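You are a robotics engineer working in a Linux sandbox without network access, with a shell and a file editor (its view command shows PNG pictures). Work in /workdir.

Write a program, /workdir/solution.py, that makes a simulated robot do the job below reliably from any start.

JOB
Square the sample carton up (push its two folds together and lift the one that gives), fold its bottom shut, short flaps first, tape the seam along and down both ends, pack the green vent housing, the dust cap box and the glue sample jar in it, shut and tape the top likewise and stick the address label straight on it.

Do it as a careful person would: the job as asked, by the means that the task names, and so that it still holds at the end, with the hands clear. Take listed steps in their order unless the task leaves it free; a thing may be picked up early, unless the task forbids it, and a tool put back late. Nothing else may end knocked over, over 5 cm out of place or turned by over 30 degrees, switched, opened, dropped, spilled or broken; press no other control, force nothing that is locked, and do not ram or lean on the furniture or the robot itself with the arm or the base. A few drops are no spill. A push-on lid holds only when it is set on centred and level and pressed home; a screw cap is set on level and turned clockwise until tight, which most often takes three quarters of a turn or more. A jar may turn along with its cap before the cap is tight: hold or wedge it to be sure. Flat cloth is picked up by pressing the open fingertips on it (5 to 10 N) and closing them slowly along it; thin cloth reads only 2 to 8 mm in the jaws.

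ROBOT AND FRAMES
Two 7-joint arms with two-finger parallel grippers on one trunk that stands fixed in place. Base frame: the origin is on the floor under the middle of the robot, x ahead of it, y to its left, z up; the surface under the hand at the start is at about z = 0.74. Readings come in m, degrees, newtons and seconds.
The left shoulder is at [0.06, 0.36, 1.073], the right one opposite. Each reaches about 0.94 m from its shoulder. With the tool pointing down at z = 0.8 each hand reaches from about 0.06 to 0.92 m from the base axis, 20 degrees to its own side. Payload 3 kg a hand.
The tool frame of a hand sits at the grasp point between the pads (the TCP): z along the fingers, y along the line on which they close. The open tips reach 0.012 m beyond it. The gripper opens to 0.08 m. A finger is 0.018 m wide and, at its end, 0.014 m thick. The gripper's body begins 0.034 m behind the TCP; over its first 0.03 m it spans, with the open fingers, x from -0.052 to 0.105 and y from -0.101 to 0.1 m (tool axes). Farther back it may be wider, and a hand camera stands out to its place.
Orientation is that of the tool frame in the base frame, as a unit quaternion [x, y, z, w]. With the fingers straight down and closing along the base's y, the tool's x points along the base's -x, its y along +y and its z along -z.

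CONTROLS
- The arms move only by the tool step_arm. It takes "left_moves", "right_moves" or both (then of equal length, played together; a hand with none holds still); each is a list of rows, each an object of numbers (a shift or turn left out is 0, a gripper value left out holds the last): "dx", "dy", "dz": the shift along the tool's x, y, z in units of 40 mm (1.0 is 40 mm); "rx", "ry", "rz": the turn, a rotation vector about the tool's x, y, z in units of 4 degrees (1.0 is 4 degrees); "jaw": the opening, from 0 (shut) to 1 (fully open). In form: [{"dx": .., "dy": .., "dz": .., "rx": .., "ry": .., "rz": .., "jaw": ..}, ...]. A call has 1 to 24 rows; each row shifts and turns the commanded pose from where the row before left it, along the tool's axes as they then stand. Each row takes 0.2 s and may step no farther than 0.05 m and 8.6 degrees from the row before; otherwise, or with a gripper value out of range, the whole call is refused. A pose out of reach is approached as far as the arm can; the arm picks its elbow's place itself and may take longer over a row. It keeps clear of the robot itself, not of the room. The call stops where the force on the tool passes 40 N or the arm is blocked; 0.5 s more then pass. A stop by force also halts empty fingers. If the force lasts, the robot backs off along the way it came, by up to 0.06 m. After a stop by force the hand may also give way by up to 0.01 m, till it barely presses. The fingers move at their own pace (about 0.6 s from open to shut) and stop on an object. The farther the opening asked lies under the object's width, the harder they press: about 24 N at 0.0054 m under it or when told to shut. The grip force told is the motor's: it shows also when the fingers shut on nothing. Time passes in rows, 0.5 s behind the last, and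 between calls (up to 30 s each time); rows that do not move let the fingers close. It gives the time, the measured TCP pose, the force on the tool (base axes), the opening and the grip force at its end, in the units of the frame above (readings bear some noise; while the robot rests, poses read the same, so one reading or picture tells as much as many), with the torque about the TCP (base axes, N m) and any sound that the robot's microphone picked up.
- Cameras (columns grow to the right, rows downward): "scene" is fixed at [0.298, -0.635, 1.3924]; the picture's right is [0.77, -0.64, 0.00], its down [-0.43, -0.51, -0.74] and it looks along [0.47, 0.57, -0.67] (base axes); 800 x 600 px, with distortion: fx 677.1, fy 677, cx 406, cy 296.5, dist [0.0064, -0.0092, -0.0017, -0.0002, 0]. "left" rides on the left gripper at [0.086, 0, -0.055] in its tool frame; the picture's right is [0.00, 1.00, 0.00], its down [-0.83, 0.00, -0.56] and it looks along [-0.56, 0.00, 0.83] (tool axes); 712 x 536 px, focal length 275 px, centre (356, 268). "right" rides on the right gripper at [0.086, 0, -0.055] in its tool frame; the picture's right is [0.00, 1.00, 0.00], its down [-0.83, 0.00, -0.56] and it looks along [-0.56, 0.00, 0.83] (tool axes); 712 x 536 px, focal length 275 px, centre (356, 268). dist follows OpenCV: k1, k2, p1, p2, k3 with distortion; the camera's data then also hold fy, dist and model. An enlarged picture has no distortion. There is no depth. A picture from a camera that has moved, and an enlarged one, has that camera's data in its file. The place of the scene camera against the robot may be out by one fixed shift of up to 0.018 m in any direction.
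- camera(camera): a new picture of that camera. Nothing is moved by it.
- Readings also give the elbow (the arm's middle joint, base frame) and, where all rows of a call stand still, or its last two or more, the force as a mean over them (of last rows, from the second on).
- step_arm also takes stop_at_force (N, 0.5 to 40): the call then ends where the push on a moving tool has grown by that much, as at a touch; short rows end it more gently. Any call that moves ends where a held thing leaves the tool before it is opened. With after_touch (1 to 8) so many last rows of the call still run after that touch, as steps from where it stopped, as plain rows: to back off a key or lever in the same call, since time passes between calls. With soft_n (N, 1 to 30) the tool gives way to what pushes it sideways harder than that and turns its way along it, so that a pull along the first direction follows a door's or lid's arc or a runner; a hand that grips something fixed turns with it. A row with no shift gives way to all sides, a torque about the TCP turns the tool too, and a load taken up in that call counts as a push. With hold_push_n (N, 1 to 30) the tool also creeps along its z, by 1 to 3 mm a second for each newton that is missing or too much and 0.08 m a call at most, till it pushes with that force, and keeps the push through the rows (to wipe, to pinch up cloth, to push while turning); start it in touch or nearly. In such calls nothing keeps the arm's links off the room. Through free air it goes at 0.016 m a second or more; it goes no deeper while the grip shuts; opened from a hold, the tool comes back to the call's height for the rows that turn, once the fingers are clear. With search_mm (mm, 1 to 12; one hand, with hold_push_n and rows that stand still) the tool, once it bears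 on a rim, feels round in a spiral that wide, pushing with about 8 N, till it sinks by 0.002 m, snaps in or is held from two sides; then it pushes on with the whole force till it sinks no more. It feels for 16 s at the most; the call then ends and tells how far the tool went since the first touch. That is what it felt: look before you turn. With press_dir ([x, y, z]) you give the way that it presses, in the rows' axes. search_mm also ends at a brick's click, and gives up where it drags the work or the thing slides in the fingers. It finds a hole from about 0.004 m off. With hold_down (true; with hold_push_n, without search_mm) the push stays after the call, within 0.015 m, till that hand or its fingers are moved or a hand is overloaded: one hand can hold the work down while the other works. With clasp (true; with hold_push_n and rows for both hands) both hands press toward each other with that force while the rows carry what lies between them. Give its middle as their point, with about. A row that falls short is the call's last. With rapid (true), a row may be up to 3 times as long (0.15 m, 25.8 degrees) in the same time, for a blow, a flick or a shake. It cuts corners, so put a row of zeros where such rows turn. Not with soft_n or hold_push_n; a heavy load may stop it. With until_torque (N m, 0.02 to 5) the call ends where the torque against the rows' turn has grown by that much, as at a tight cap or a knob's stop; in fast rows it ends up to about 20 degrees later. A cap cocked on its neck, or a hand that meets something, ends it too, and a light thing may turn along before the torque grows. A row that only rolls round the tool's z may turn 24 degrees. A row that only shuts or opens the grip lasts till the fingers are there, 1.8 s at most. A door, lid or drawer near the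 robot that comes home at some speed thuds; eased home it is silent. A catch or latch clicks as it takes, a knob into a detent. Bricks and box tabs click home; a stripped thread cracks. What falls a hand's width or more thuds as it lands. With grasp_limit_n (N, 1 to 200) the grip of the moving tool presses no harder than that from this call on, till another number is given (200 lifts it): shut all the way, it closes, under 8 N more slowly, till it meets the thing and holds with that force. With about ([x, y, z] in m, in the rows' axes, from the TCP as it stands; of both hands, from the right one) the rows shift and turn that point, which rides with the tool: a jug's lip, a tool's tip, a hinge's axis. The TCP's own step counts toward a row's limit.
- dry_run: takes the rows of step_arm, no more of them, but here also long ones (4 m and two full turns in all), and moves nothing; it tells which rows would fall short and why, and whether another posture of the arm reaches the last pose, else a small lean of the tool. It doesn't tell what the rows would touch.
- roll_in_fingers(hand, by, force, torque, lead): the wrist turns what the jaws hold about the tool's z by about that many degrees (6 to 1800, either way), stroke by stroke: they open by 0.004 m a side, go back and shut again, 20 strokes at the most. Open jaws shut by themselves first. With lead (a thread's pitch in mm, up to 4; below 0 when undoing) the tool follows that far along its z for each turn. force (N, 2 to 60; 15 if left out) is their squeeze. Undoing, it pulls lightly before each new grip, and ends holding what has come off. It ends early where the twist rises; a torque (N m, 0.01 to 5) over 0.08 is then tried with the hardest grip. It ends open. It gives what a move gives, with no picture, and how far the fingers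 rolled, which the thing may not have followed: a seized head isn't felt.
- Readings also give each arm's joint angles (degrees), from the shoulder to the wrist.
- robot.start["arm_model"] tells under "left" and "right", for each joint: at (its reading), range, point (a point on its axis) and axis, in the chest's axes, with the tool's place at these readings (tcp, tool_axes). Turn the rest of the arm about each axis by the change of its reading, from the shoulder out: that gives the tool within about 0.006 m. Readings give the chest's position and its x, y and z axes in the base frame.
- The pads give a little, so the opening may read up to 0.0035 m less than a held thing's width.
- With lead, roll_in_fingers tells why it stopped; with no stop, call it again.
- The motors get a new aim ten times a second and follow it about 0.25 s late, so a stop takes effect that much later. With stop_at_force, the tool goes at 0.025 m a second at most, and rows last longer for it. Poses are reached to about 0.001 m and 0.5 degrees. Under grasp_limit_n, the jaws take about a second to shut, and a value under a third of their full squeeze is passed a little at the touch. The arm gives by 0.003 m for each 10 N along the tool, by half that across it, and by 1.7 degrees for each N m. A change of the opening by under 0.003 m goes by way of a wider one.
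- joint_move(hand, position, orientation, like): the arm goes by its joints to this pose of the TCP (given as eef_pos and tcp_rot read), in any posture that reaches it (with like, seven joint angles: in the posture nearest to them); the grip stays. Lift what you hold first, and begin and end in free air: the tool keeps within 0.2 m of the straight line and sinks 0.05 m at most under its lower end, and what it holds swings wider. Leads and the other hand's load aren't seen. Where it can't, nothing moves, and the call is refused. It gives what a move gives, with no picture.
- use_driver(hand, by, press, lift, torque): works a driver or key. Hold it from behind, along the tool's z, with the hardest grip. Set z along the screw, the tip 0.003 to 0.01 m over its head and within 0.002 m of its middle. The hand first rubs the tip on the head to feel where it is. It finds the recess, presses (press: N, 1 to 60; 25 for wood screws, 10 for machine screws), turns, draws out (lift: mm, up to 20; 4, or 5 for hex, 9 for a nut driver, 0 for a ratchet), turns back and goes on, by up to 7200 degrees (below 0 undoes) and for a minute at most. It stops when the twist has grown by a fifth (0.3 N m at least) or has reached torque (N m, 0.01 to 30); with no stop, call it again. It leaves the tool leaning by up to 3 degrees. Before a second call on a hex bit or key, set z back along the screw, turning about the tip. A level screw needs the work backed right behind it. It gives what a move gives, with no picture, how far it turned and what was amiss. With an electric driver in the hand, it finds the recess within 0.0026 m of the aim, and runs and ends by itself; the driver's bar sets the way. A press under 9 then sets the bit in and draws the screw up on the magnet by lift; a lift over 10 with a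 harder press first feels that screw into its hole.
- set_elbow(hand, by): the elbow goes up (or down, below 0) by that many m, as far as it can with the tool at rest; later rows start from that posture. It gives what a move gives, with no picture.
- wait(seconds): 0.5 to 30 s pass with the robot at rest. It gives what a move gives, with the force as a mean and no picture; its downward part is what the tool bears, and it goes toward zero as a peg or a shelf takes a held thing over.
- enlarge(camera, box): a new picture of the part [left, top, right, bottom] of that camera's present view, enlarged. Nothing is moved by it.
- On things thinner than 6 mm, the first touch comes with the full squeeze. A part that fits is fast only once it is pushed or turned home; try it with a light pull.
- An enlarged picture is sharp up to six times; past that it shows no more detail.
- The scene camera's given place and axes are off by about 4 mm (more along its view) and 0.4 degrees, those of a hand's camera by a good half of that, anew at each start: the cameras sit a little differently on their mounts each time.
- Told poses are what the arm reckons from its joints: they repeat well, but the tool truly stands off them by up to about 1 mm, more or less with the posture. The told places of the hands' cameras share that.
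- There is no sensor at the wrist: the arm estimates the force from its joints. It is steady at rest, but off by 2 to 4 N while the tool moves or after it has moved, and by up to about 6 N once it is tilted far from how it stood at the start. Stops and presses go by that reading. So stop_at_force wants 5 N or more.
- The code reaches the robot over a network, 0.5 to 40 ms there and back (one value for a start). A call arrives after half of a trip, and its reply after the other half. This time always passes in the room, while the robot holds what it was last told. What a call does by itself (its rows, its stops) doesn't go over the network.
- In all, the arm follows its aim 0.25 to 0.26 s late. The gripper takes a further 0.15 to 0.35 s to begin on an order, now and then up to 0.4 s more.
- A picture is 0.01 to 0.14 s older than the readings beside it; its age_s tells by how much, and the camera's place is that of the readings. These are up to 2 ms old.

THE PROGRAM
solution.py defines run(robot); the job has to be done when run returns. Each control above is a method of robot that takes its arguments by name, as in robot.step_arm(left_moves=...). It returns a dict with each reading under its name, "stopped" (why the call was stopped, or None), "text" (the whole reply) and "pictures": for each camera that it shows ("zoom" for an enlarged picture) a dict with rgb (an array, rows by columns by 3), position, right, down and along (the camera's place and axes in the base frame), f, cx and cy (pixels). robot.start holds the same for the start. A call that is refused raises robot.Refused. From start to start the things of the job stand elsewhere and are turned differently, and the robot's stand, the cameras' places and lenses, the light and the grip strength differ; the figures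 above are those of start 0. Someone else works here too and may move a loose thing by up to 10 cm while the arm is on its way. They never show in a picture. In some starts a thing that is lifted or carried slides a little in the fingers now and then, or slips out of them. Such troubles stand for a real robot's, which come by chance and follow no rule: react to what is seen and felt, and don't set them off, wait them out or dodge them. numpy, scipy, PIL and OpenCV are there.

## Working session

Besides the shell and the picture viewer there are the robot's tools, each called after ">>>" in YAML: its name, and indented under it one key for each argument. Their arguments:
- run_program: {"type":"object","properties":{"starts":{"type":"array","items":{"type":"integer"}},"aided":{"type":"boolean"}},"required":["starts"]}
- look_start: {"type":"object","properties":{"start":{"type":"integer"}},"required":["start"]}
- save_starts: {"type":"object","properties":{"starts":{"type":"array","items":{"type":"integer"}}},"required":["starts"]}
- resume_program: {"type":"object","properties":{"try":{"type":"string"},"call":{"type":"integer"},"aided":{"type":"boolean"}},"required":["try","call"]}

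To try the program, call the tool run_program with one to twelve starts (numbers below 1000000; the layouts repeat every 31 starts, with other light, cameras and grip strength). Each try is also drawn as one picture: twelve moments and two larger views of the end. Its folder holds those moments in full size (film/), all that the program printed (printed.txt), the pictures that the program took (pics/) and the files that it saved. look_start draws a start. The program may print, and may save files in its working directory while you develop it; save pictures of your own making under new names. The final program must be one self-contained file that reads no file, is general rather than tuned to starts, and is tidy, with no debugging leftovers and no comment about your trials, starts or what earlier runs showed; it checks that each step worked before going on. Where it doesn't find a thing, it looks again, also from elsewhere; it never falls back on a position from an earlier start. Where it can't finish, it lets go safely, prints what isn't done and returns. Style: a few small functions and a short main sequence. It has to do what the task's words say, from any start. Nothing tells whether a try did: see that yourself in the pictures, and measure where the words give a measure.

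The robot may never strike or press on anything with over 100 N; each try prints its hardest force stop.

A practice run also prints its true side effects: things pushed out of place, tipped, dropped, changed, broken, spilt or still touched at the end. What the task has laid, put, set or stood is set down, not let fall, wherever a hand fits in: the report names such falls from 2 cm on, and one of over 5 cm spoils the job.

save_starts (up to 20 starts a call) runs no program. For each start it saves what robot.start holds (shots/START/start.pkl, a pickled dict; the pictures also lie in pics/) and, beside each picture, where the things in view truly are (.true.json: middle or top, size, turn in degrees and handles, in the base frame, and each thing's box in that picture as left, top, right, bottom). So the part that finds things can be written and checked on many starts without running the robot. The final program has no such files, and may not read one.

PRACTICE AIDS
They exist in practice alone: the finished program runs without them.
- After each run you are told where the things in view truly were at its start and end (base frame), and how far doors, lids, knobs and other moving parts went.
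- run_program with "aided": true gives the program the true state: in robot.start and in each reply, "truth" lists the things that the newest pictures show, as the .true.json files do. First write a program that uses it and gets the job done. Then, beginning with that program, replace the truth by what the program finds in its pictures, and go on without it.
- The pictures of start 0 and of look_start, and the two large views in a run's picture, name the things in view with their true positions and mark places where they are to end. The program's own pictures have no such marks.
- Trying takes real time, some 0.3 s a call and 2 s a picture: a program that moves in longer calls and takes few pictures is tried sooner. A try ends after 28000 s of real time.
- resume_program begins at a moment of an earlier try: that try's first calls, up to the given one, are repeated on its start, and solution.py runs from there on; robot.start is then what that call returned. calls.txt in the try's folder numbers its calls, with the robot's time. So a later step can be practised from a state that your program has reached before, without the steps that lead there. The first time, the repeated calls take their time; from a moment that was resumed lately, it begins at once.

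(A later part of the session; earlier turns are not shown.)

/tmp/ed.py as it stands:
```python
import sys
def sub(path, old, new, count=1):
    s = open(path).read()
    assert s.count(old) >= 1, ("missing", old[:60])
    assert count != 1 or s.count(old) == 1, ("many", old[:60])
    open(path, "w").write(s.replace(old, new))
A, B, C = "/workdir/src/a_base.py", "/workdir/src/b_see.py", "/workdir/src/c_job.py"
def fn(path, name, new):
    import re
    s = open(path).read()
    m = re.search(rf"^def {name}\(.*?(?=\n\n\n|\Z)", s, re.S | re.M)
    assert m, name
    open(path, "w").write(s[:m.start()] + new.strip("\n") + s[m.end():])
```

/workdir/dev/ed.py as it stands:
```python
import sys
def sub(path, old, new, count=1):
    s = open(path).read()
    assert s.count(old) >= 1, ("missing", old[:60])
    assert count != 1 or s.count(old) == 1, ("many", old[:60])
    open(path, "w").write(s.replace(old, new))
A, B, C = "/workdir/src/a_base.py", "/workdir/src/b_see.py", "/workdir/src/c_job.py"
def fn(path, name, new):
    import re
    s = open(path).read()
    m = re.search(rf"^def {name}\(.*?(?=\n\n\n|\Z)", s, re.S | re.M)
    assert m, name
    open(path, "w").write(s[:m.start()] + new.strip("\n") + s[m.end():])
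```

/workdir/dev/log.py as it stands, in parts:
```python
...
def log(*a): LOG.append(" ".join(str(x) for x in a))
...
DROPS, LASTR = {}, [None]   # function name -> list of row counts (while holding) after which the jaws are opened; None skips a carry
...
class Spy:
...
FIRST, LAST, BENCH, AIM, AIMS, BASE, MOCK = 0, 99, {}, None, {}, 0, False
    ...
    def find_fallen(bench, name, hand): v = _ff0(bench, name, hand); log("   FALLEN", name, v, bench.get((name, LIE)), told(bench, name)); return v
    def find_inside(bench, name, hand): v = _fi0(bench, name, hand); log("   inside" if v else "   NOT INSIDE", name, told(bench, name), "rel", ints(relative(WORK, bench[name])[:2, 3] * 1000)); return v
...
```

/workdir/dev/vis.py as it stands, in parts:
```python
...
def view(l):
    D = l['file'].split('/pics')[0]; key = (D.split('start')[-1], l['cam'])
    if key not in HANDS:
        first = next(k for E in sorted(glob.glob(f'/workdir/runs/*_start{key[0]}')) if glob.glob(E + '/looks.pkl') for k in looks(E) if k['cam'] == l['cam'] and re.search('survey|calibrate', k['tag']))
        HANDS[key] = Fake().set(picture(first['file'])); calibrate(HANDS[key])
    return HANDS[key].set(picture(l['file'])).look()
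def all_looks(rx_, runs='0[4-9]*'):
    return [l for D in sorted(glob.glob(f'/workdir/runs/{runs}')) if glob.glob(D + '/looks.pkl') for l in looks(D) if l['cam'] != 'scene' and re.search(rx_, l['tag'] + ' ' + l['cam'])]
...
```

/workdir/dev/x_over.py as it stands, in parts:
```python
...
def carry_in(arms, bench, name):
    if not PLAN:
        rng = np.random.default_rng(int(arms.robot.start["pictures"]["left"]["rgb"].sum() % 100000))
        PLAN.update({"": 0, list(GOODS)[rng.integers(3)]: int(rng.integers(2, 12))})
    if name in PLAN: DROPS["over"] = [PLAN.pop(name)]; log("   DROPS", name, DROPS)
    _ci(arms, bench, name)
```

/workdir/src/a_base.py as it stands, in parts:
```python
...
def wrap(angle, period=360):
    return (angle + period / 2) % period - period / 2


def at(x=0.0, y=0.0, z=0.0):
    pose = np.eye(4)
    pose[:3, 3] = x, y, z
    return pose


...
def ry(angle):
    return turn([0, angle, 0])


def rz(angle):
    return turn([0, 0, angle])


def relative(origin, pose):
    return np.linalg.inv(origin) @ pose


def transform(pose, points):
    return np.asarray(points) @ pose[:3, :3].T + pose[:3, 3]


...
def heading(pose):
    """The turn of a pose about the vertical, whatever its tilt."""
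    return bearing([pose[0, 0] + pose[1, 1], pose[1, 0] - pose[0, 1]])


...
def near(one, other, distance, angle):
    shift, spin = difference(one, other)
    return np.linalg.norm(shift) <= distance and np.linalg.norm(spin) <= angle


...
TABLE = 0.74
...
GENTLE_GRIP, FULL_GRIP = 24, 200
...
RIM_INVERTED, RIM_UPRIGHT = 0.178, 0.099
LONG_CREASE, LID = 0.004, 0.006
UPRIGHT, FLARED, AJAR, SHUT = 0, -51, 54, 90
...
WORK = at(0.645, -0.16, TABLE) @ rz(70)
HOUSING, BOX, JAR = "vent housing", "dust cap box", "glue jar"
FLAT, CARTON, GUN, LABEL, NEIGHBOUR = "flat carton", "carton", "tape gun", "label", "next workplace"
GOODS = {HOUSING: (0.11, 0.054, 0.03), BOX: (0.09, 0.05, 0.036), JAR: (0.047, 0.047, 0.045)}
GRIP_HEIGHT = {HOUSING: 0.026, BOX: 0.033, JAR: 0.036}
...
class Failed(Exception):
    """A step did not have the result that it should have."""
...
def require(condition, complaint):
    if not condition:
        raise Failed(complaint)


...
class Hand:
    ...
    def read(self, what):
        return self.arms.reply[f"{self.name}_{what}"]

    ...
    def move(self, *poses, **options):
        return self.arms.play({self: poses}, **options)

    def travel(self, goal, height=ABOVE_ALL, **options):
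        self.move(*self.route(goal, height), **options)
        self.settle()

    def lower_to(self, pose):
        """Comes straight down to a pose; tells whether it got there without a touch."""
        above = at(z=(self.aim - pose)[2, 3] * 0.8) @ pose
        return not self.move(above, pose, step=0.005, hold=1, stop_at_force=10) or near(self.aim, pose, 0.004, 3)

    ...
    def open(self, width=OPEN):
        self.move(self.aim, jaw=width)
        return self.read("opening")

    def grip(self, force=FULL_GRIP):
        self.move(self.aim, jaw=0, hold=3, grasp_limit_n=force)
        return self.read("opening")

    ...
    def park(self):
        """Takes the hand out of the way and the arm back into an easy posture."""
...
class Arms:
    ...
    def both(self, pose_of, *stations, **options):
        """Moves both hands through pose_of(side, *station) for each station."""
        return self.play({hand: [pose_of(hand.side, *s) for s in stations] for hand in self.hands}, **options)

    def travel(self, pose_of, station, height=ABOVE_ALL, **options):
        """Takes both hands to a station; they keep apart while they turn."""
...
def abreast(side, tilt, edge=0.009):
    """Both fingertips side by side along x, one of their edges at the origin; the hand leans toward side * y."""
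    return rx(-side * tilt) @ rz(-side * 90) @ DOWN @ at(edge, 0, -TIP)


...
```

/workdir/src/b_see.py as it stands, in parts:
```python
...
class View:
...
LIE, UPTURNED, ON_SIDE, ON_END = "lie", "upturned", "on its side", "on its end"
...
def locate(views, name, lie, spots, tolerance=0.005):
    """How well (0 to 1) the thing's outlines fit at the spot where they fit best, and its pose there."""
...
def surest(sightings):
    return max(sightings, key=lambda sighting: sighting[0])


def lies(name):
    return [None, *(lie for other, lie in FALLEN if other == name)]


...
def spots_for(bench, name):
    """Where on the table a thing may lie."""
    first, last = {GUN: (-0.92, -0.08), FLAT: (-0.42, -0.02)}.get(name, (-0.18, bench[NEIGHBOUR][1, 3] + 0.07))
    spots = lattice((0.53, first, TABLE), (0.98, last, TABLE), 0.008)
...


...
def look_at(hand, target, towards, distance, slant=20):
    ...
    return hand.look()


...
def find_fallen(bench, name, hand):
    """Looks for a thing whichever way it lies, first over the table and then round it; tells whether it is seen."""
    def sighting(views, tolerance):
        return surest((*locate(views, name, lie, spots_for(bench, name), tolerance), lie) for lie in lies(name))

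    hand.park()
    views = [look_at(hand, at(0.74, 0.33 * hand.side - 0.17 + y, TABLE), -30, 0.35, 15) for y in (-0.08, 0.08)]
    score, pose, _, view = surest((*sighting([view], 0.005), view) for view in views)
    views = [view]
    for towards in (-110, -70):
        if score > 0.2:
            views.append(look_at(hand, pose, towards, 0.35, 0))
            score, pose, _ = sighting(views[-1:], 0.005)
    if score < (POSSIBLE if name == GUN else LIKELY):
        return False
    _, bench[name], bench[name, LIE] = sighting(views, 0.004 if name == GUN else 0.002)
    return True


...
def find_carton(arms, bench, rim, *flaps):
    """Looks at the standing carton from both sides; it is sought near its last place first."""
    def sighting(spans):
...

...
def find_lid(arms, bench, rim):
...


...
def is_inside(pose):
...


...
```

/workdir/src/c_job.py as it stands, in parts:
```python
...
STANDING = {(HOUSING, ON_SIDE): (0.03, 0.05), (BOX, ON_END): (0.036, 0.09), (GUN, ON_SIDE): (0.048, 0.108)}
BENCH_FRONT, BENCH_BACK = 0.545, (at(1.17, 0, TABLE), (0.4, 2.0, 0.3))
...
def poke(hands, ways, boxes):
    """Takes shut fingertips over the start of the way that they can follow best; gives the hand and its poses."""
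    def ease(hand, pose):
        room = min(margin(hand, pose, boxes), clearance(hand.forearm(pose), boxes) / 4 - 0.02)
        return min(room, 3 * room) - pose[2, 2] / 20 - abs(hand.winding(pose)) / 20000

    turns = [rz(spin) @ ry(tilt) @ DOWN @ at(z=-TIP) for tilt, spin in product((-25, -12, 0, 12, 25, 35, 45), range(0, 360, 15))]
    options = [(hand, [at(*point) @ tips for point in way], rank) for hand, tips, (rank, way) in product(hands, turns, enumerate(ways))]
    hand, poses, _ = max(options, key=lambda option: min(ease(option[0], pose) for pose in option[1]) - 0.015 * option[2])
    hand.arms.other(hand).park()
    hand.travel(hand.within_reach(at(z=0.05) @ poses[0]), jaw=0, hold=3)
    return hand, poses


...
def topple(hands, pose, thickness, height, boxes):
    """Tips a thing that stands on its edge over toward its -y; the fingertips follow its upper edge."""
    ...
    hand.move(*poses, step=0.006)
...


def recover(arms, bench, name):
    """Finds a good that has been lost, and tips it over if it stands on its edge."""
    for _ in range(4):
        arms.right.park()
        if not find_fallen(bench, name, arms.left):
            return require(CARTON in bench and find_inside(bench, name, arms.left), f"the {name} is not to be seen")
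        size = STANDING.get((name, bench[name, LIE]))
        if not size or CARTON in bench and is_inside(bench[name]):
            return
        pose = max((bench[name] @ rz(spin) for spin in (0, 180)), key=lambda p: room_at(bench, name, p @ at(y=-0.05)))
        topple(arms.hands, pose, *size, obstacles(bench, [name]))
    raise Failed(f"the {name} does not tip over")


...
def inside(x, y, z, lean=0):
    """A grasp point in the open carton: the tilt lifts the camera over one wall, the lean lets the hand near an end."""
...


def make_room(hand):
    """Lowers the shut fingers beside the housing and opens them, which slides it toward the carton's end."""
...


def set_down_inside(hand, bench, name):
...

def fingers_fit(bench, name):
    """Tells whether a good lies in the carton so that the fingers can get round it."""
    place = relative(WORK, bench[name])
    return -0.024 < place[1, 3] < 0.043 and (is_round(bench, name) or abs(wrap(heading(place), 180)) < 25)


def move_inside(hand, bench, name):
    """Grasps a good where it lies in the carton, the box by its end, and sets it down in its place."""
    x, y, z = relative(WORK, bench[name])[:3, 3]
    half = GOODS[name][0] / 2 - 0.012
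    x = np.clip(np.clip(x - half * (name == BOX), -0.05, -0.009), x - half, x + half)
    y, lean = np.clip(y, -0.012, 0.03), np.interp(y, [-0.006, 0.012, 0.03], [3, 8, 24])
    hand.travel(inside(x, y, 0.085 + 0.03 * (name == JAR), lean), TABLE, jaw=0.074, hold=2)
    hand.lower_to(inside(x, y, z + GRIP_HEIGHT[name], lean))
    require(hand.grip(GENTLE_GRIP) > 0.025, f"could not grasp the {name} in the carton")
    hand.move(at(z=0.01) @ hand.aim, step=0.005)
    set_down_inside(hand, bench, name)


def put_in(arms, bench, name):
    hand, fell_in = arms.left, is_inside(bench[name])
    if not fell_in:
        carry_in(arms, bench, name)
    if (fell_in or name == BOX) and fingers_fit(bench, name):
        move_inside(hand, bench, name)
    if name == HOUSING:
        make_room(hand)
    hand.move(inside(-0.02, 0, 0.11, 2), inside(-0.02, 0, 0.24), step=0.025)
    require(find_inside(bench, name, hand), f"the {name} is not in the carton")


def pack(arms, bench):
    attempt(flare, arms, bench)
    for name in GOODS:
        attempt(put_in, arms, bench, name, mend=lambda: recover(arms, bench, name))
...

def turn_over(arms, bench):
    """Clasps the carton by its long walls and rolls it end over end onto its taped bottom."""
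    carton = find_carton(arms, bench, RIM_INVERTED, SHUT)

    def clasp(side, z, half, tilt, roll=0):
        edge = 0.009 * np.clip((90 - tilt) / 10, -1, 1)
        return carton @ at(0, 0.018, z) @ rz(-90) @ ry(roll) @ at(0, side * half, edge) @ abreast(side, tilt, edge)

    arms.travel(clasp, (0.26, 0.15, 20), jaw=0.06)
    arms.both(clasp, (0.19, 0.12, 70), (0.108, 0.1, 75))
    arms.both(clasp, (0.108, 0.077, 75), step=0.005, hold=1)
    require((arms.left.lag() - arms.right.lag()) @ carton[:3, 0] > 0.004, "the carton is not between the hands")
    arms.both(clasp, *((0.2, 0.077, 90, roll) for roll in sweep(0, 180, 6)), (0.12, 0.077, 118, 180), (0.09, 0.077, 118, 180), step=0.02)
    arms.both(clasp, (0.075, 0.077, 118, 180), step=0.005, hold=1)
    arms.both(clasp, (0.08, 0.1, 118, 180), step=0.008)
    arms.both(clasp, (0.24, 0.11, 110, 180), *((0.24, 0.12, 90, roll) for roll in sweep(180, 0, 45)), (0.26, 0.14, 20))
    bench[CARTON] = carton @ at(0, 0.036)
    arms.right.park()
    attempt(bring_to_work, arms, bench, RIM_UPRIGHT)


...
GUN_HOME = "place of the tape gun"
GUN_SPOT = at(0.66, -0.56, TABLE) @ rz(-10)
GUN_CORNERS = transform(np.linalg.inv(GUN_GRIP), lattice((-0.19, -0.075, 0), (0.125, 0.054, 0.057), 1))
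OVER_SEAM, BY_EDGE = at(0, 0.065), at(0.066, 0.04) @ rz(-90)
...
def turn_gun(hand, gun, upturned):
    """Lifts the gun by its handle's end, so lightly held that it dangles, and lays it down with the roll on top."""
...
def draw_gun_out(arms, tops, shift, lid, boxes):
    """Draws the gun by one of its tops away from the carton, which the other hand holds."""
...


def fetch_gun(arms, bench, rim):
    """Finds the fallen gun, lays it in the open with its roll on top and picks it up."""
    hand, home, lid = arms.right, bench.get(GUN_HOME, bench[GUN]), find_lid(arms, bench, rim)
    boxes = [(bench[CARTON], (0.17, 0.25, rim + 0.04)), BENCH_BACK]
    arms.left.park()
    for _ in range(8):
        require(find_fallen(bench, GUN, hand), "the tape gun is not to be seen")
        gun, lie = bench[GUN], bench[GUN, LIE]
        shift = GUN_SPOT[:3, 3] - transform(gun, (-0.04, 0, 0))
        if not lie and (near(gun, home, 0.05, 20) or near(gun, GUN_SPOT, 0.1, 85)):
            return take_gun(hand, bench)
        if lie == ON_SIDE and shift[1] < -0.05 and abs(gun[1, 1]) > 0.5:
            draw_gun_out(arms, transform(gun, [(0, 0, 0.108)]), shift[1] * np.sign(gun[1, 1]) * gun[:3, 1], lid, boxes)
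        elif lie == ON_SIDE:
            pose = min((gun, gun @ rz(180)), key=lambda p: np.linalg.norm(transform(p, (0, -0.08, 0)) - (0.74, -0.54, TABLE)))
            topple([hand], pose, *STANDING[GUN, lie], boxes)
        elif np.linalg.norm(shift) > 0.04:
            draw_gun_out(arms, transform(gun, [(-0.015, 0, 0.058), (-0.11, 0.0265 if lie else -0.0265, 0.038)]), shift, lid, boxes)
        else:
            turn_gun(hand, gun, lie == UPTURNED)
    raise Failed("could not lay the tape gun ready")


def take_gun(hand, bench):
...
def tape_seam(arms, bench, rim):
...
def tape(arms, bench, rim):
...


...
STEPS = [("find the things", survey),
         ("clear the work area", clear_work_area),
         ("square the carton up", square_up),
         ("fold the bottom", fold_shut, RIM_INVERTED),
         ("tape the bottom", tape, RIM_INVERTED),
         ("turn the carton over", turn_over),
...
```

View /workdir/v/m.jpg

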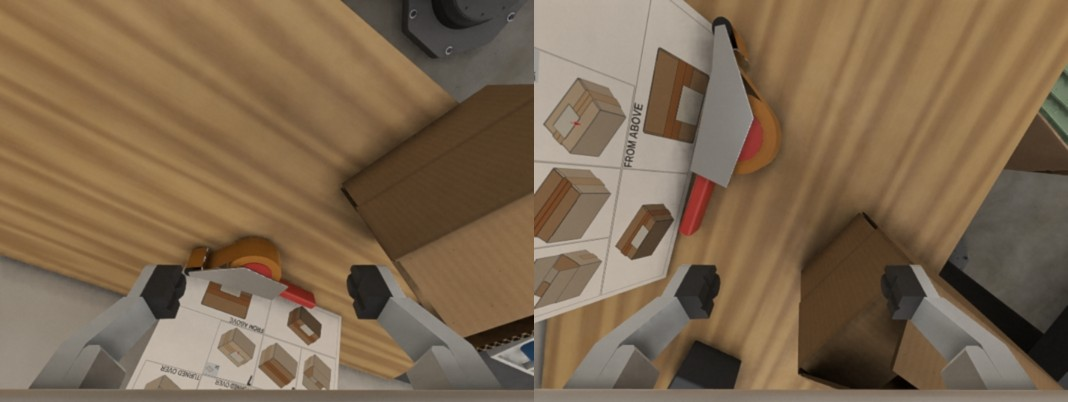

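```bash
cd /workdir; python3 - <<'E'
exec(open('/workdir/dev/ed.py').read())
sub(B,'''    views = [view]
    for towards in (-110, -70):
        if score > 0.2:
            views.append(look_at(hand, pose, towards, 0.35, 0))
            score, pose, _ = sighting(views[-1:], 0.005)
''','''    views, closer = [view], []
    for towards in (-110, -70):
        if score > 0.2:
            views.append(look_at(hand, pose, towards, 0.35, 0))
            closer.append(sighting(views[-1:], 0.005))
            score, pose, _ = surest(closer)
''')
sub(C,'''        if not find_fallen(bench, name, arms.left):
            return require(CARTON in bench and find_inside(bench, name, arms.left), f"the {name} is not to be seen")
        size = STANDING.get((name, bench[name, LIE]))
        if not size or CARTON in bench and is_inside(bench[name]):
            return
''','''        if not find_fallen(bench, name, arms.left) or CARTON in bench and is_inside(bench[name]):
            return require(CARTON in bench and find_inside(bench, name, arms.left), f"the {name} is not to be seen")
        size = STANDING.get((name, bench[name, LIE]))
        if not size:
            return
''')
fn(C,'fingers_fit','''def fingers_fit(bench, name):
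    """Tells whether a good lies in the carton so that the fingers can get round it."""
    place = relative(WORK, bench[name])
    return -0.024 < place[1, 3] < 0.046 and (name == JAR or abs(wrap(heading(place), 180)) < 25)
''')
sub(C,'''def move_inside(hand, bench, name):
    """Grasps a good where it lies in the carton, the box by its end, and sets it down in its place."""''','''def move_inside(hand, bench, name, by_end=False):
    """Grasps a good where it lies in the carton and sets it down again; held by its end, it gets farther across."""''')
sub(C,"x - half * (name == BOX)","x - half * by_end")
fn(C,'put_in','''def put_in(arms, bench, name):
    hand = arms.left
    if not is_inside(bench[name]):
        carry_in(arms, bench, name)
    elif fingers_fit(bench, name):
        move_inside(hand, bench, name)
    else:
        return print(f"The {name} stays where it fell in the carton.")
    if name == HOUSING:
        make_room(hand)
    if name == BOX:
        move_inside(hand, bench, name, by_end=True)
    hand.move(inside(-0.02, 0, 0.11, 2), inside(-0.02, 0, 0.24), step=0.025)
    require(find_inside(bench, name, hand), f"the {name} is not in the carton")
''')
sub(C,'''            draw_gun_out(arms, transform(gun, [(-0.015, 0, 0.058), (-0.11, 0.0265 if lie else -0.0265, 0.038)]), shift, lid, boxes)
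''','''            roll, grip = transform(gun, [(-0.015, 0, 0.058), (-0.11, 0.0265 if lie else -0.0265, 0.038)])
            draw_gun_out(arms, [roll, gun[:3, 3] + (-0.032, 0, 0.056), grip], shift, lid, boxes)
''')
sub(C,"- 0.015 * option[2])","- 0.008 * option[2])")
E
python3 - <<'E'
exec(open('/workdir/dev/vis.py').read())
ls=all_looks('look_at<find_fallen','086_start222')[:4]
b={NEIGHBOUR:at(0,.3,0)}
vs=[view(l) for l in ls][1:]
print([(lie,round(float(s),2),p[:2,3].round(3).tolist(),round(heading(p))) for lie in lies(GUN) for s,p in [locate(vs,GUN,lie,spots_for(b,GUN),.004)]])
E
cat rs; grep -n "^==" runs/086_start222/log.txt | cut -c1-60
```

```text
[(None, 0.26, [0.956, -0.324], -112), ('upturned', 0.47, [0.956, -0.33], -94), ('on its side', 0.23, [0.901, -0.314], -120)]
#!/usr/bin/env python3
# rs run stepno|@call [last] [mode] [extra files]: builds solution.py to resume that run; prints the call number
import sys, glob, re, pickle, os, subprocess
os.chdir('/workdir'); a = sys.argv[1:] + ['99', 'see'][len(sys.argv) - 3:]; D = sorted(glob.glob(f'runs/{a[0]}*'))[0]
names = ['find', 'clear', 'square', 'fold the b', 'tape the b', 'turn', 'pack', 'fold the t', 'tape the t', 'stick']
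rows = [(int(re.search(r'call (\d+)', l)[1]), next(i for i, n in enumerate(names) if l[3:].startswith(n)), l[l.index('{'):].strip()) for l in open(D + '/log.txt') if l.startswith('==')]
if a[1][0] == '@': call = int(a[1][1:]); _, n, bench = [r for r in rows if r[0] <= call][-1]
else: call, n, bench = [r for r in rows if r[1] == int(a[1])][0]
A = pickle.load(open(D + '/aims.pkl', 'rb')); aim = A[max(k for k in A if k <= call)]
subprocess.run(['./mk', *a[3:]], env={**os.environ, 'PRE': f"FIRST,LAST,BASE={n},{a[2]},{call};BENCH={bench};AIM={aim};CAL={A.get(-1)}\n" + os.environ.get('PRE', '')}); print(D, 'call', call)
1:== find the things (call 0) {}
9:== clear the work area (call 5) {'next workplace': (0.71, 
34:== square the carton up (call 29) {'next workplace': (0.7
71:== fold the bottom (call 67) {'next workplace': (0.71, 0.
83:== tape the bottom (call 81) {'next workplace': (0.71, 0.
```

```bash
cd /workdir && python3 - <<'E'
exec(open('/workdir/dev/ed.py').read())
fn(C,'move_inside','''def move_inside(hand, bench, name, by_end=False):
    """Grasps a good where it lies in the carton and sets it down again; held by its end, it gets farther across."""
    middle, y, z = relative(WORK, bench[name])[:3, 3]
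    half = GOODS[name][0] / 2 - 0.012
    x = np.clip(np.clip(middle - half * by_end, -0.05, -0.009), middle - half, middle + half)
    y, lean = np.clip(y, -0.012, 0.03), np.interp(y, [-0.006, 0.012, 0.03], [3, 8, 24])
    hand.travel(inside(x, y, 0.085 + 0.03 * (name == JAR), lean), TABLE, jaw=0.074, hold=2)
    hand.lower_to(inside(x, y, z + GRIP_HEIGHT[name], lean))
    require(hand.grip(GENTLE_GRIP) > 0.025, f"could not grasp the {name} in the carton")
    hand.move(at(z=0.01) @ hand.aim, step=0.005)
    set_down_inside(hand, bench, name)
    bench[name] = bench[name] @ at(middle - x)
''')
E
./rs 086_start222 @104 4
```

```text
runs/086_start222 call 104
```

>>> resume_program:
  try: "runs/086_start222"
  call: 104
  aided: true

```text
start 222: the program ran to its end; ended at 1159 s after 462 calls; force stops 0; side effects: none; picture: runs/087_start222/film.png
truly, at the start (base frame, m): sample carton middle [0.682, -0.164, 0.742], turned -91.0 degrees; green vent housing middle [0.62, 0.231, 0.755], turned -77.0 degrees; sample carton inside top [0.637, -0.163, 0.823], turned -91.0 degrees; dust cap box middle [0.634, 0.074, 0.758], turned -125.0 degrees; glue sample jar middle [0.737, 0.013, 0.762], turned 121.0 degrees; address label middle [0.867, 0.176, 0.815], turned -101.0 degrees; sample carton back bottom flap middle [0.587, -0.322, 0.751], turned to 0.0 degrees (shut 90.0, open 0.0); sample carton front bottom flap middle [0.591, -0.162, 0.742], turned to 0.0 degrees (shut 90.0, open 0.0); sample carton left bottom flap middle [0.595, -0.122, 0.748], turned to 0.0 degrees (shut 90.0, open 0.0); sample carton right bottom flap middle [0.59, -0.362, 0.745], turned to -0.0 degrees (shut 90.0, open 0.0); sample carton back wall middle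 [0.678, -0.324, 0.751], turned to 178.0 degrees (shut 90.0, open 0.0); sample carton left wall middle [0.683, -0.124, 0.748], turned to 2.0 degrees (shut 90.0, open 0.0); label feeder middle [0.892, 0.172, 0.777], turned -101.0 degrees; sample carton right wall middle [0.677, -0.364, 0.745], turned to 2.0 degrees (shut 90.0, open 0.0); sample carton back top flap middle [0.77, -0.326, 0.751], turned to 0.0 degrees (shut 90.0, open 0.0); sample carton front top flap middle [0.773, -0.166, 0.742], turned to 0.0 degrees (shut 90.0, open 0.0)
truly, at the end (base frame, m): sample carton middle [0.583, -0.213, 0.871], turned -18.0 degrees; green vent housing middle [0.62, 0.231, 0.755], turned -77.0 degrees; dust cap box middle [0.676, 0.352, 0.758], turned -60.0 degrees; glue sample jar middle [0.58, 0.353, 0.762], turned -155.0 degrees; address label middle [0.867, 0.176, 0.815], turned -101.0 degrees; red tape gun middle [0.69, -0.521, 0.767], turned -30.0 degrees; sample carton front bottom flap middle [0.593, -0.182, 0.946], turned to 53.3 degrees (shut 90.0, open 0.0)
truly, parts that move: sample carton back bottom flap turns from 90 (shut) to 0 (open) degrees: 0 at the start, 0 to 90.3 on the way, 53.3 at the end; sample carton front bottom flap turns from 90 (shut) to 0 (open) degrees: 0 at the start, 0 to 90.3 on the way, 53.3 at the end; sample carton left bottom flap turns from 90 (shut) to 0 (open) degrees: 0 at the start, -7.9 to 146 on the way, 90.1 at the end; sample carton right bottom flap turns from 90 (shut) to 0 (open) degrees: -0 at the start, -7.6 to 146 on the way, 90.1 at the end; sample carton back wall turns from 90 (shut) to 0 (open) degrees: 178 at the start, 49.3 to 178 on the way, 92.4 at the end; sample carton left wall turns from 90 (shut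) to 0 (open) degrees: 2 at the start, 2 to 130.7 on the way, 87.6 at the end; sample carton right wall turns from 90 (shut) to 0 (open) degrees: 2 at the start, 2 to 130.7 on the way, 87.6 at the end; sample carton back top flap turns from 90 (shut) to 0 (open) degrees: 0 at the start, 0 to 4.2 on the way, 1.6 at the end
Trouble: the tape gun is not in the fingers.
Trouble: stopped in row 18 (right hand): the arm was blocked (forearm on something outside); the commanded pose is now the measured one.
Trouble: stopped in row 19 (right hand): the arm was blocked (forearm on something outside); the commanded pose is now the measured one.
Trouble: stopped in row 18 (right hand): the arm was blocked (forearm on something outside); the commanded pose is now the measured one.
Trouble: put gun back does not work.
Trouble: the tape gun is not in the fingers.
Trouble: stopped in row 19 (right hand): the arm was blocked (forearm on something outside); the commanded pose is now the measured one.
Trouble: stopped in row 19 (right hand): the arm was blocked (forearm on something outside); the commanded pose is now the measured one.
Trouble: stopped in row 19 (right hand): the arm was blocked (forearm on something outside); the commanded pose is now the measured one.
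Trouble: put gun back does not work.
Trouble: the tape gun is not in the fingers.
Trouble: stopped in row 19 (right hand): the arm was blocked (forearm on something outside); the commanded pose is now the measured one.
Trouble: stopped in row 19 (right hand): the arm was blocked (forearm on something outside); the commanded pose is now the measured one.
Trouble: stopped in row 19 (right hand): the arm was blocked (forearm on something outside); the commanded pose is now the measured one.
Trouble: put gun back does not work.
Trouble: the tape gun is not in the fingers.
Trouble: stopped in row 19 (right hand): the arm was blocked (forearm on something outside); the commanded pose is now the measured one.
Trouble: stopped in row 19 (right hand): the arm was blocked (forearm on something outside); the commanded pose is now the measured one.
Trouble: a pose is out of reach.
Trouble: put gun back does not work.
Stopped: tape seam does not work. Not done: tape the bottom.
```

```bash
cd /workdir && grep -m3 -B3 -A1 "arm was blocked" runs/087_start222/log.txt | grep -v TROUBLE | sed 's/; the commanded.*//; s/ w[0-9?].* g\[/ g[/' | cut -c1-200 | head -14;  grep -m1 -B3 -A1 "arm was blocked" runs/085_start213/log.txt | grep -v TROUBLE | sed 's/; the commanded.*//; s/ w[0-9?].* g\[/ g[/' | cut -c1-200; grep FALLEN runs/087_start222/log.txt | tail -4 | cut -c1-120; grep -B1 -A1 "out of reach," runs/087_start222/log.txt | grep -v "rise" | head -4 | cut -c1-220
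```

```text
   FALLEN tape gun True upturned at 954,-328,740,-94 true 968,-291,767,-96 tilt 176
#141 306s travel<park L[520,521,1060] e-1,1,0 F1,0,-1 o80.0 q(-12,-10,-6,131,-1,58,-63) | c[617,-236,871 -19 90] g[968,-291,767 -96 176]
#142 310s travel<poke R[917,-328,856] e0,0,-1 F0,1,0 o0.0 q(4,64,-3,57,3,34,2) | c[616,-236,871 -19 90] g[968,-291,767 -96 176]
   ! 143 slide<draw_gun_out the right forearm leant on something, up to 44 N stopped in row 18 (right hand): the arm was blocked (forearm on something outside)
#143 315s slide<draw_gun_out R[923,-326,827] e0,0,0 F-1,1,-1 o0.0 q(4,69,-3,54,3,31,2) | c[615,-236,873 -19 90] g[968,-291,767 -96 176]
   ! 144 open<let_go the right forearm leant on something, up to 6 N
--
   FALLEN tape gun True upturned at 954,-330,740,-94 true 968,-291,767,-96 tilt 176
#163 348s travel<park L[520,519,1059] e0,-1,-1 F1,1,0 o80.0 q(-10,-10,-8,131,-2,58,-62) | c[614,-234,871 -18 90] g[968,-291,767 -96 176]
#164 352s travel<poke R[916,-330,857] e-1,0,0 F0,1,0 o0.0 q(4,64,-3,58,1,33,2) | c[614,-234,871 -18 90] g[968,-291,767 -96 176]
   ! 165 slide<draw_gun_out the right forearm leant on something, up to 45 N stopped in row 19 (right hand): the arm was blocked (forearm on something outside)
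#165 356s slide<draw_gun_out R[924,-330,825] e0,0,0 F0,2,-1 o0.0 q(3,69,-2,53,2,31,2) | c[614,-234,873 -19 90] g[968,-291,767 -96 176]
#394 824s travel<park L[521,520,1060] e1,0,0 F-3,0,0 o80.2 q(-12,-10,-7,131,-2,58,-63) | c[616,-239,871 -18 90] g[948,-274,815 -159 90]
   ! 395 travel<poke the right forearm leant on something, up to 8 N
#395 829s travel<poke R[909,-286,906] e-1,-1,-1 F1,0,-2 o0.0 q(4,55,0,72,-52,17,-115) | c[616,-239,871 -17 90] g[948,-274,815 -159 90]
   ! 396 slide<draw_gun_out the right forearm leant on something, up to 47 N stopped in row 6 (right hand): the arm was blocked (forearm on something outside)
#396 831s slide<draw_gun_out R[913,-282,909] e0,0,0 F2,-1,-2 o0.0 q(4,55,-1,70,-53,16,-114) | c[619,-238,873 -17 90] g[948,-274,815 -159 90]
   FALLEN tape gun True upturned at 955,-332,740,-94 true 968,-291,767,-96 tilt 176
   FALLEN tape gun True upturned at 955,-328,740,-94 true 968,-291,767,-96 tilt 176
   FALLEN tape gun True upturned at 954,-331,740,-94 true 968,-291,769,-95 tilt 180
   FALLEN tape gun True upturned at 953,-394,740,-60 true 946,-362,767,-62 tilt 176
#545 1121s hold_down<hold_shut L[607,-72,938] e-1,0,12 F-5,2,22 o80.0 q(16,32,20,99,27,45,-92) | c[583,-211,871 -18 90] w88 b90,90,53,90 t0,?,?,4 g[951,-361,768 -63 176]
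   ! 548 slide<draw_gun_out right hand out of reach, approached as far as the arm can: row 11 (row 11: joint 6 at its end (1 is at the shoulder); short by 0.005 m and 0.0 degrees)
#548 1134s slide<draw_gun_out R[664,-584,803] e0,0,0 F2,3,5 o0.0 q(-36,45,16,125,2,-33,-196) | c[584,-211,871 -18 90] w88 b90,90,53,90 t0,?,?,4 g[686,-533,768 -29 174]
```

```bash
cd /workdir; python3 - <<'E'
exec(open('/workdir/dev/ed.py').read())
fn(C,'fetch_gun','''def lay_gun_ready(arms, bench, rim):
    """Finds the fallen gun and lays it in the open with its roll on top."""
    hand, home = arms.right, bench.get(GUN_HOME, bench[GUN])
    for _ in range(10):
        require(find_fallen(bench, GUN, hand), "the tape gun is not to be seen")
        gun, lie = bench[GUN], bench[GUN, LIE]
        if not lie and (near(gun, home, 0.05, 20) or near(gun, GUN_SPOT, 0.1, 85)):
            return
        if rim == RIM_INVERTED and gun[0, 3] > 0.8 and gun[1, 3] > -0.45 and not near(bench[CARTON], ASIDE, 0.04, 15):
            shift_carton(arms, bench, rim, ASIDE)
        lid, boxes = bench[CARTON] @ at(z=rim + LID), [(bench[CARTON], (0.17, 0.25, rim + 0.04)), BENCH_BACK]
        shift = np.maximum(GUN_SPOT[:3, 3] - transform(gun, (-0.04, 0, 0)), (-0.22, -1, 0))
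        if lie == ON_SIDE and shift[1] < -0.05 and abs(gun[1, 1]) > 0.75:
            draw_gun_out(arms, transform(gun, [(0, 0, 0.108)]), shift[1] * np.sign(gun[1, 1]) * gun[:3, 1], lid, boxes)
        elif lie == ON_SIDE:
            pose = min((gun, gun @ rz(180)), key=lambda p: np.linalg.norm(transform(p, (0, -0.08, 0)) - (0.74, -0.54, TABLE)))
            topple([hand], pose, *STANDING[GUN, lie], boxes)
        elif np.linalg.norm(shift) > 0.04:
            roll, grip = transform(gun, [(-0.015, 0, 0.058), (-0.11, 0.0265 if lie else -0.0265, 0.038)])
            draw_gun_out(arms, [roll, gun[:3, 3] + (-0.032, 0, 0.056), grip], shift, lid, boxes)
        else:
            turn_gun(hand, gun, lie == UPTURNED)
    raise Failed("could not lay the tape gun ready")


def fetch_gun(arms, bench, rim):
    find_lid(arms, bench, rim)
    arms.left.park()
    lay_gun_ready(arms, bench, rim)
    if not near(bench[CARTON], WORK, 0.03, 8):
        shift_carton(arms, bench, rim, WORK)
    take_gun(arms.right, bench)
''')
sub(C,'''def turn_over(arms, bench):
    """Clasps the carton by its long walls and rolls it end over end onto its taped bottom."""
    carton = find_carton(arms, bench, RIM_INVERTED, SHUT)

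    def clasp(side, z, half, tilt, roll=0):
        edge = 0.009 * np.clip((90 - tilt) / 10, -1, 1)
        return carton @ at(0, 0.018, z) @ rz(-90) @ ry(roll) @ at(0, side * half, edge) @ abreast(side, tilt, edge)
''','''def on_long_wall(side, carton, z, half, tilt, roll=0):
    edge = 0.009 * np.clip((90 - tilt) / 10, -1, 1)
    return carton @ at(0, 0.018, z) @ rz(-90) @ ry(roll) @ at(0, side * half, edge) @ abreast(side, tilt, edge)


def shift_carton(arms, bench, rim, goal):
    """Clasps the folded carton by its long walls and stands it elsewhere."""
    start, z = find_carton(arms, bench, rim, AJAR, SHUT), rim - 0.03
    arms.travel(on_long_wall, (start, z + 0.11, 0.15, 20), jaw=0.06)
    arms.both(on_long_wall, (start, z + 0.04, 0.12, 65), (start, z, 0.1, 70))
    arms.both(on_long_wall, (start, z, 0.077, 70), (start, z + 0.008, 0.077, 70), (goal, z + 0.008, 0.077, 70),
              (goal, z, 0.077, 70), (goal, z, 0.1, 70), step=0.006)
    arms.both(on_long_wall, (goal, z + 0.04, 0.12, 65), (goal, z + 0.11, 0.15, 20))
    bench[CARTON] = goal
    for hand in arms.hands:
        hand.park()


def turn_over(arms, bench):
    """Clasps the carton by its long walls and rolls it end over end onto its taped bottom."""
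    carton = find_carton(arms, bench, RIM_INVERTED, SHUT)

    def clasp(side, *station):
        return on_long_wall(side, carton, *station)
''')
sub(C,'''GUN_CORNERS =''','''ASIDE = at(0.63, -0.05, TABLE) @ rz(90)
GUN_CORNERS =''')
E
cat > dev/x_gun.py <<'E'
def gun_drops(arms, bench, rim):
    rng = np.random.default_rng(int(bench[GUN][0, 3] * 1e6))
    plan = [("straighten_gun", rng.integers(19, 26)), ("straighten_gun", rng.integers(38, 42)), ("straighten_gun", rng.integers(42, 47)) if rng.random() < .5 else ("tape_top", rng.integers(2, 9))]
    for key, k in plan:
        DROPS.clear(); DROPS[key] = [int(k)]; log("   DROPS", DROPS)
        try: tape_seam(arms, bench, rim)
        except Failed as e:
            log("   RESULT", e)
            if "does not work" in str(e): raise
            _lg0(arms)
    DROPS.clear(); tape(arms, bench, rim)
STEPS[4] = ("tape the bottom", gun_drops, RIM_INVERTED); LAST = 5
E
./mk see dev/x_gun.py
```

```text
(no output)
```

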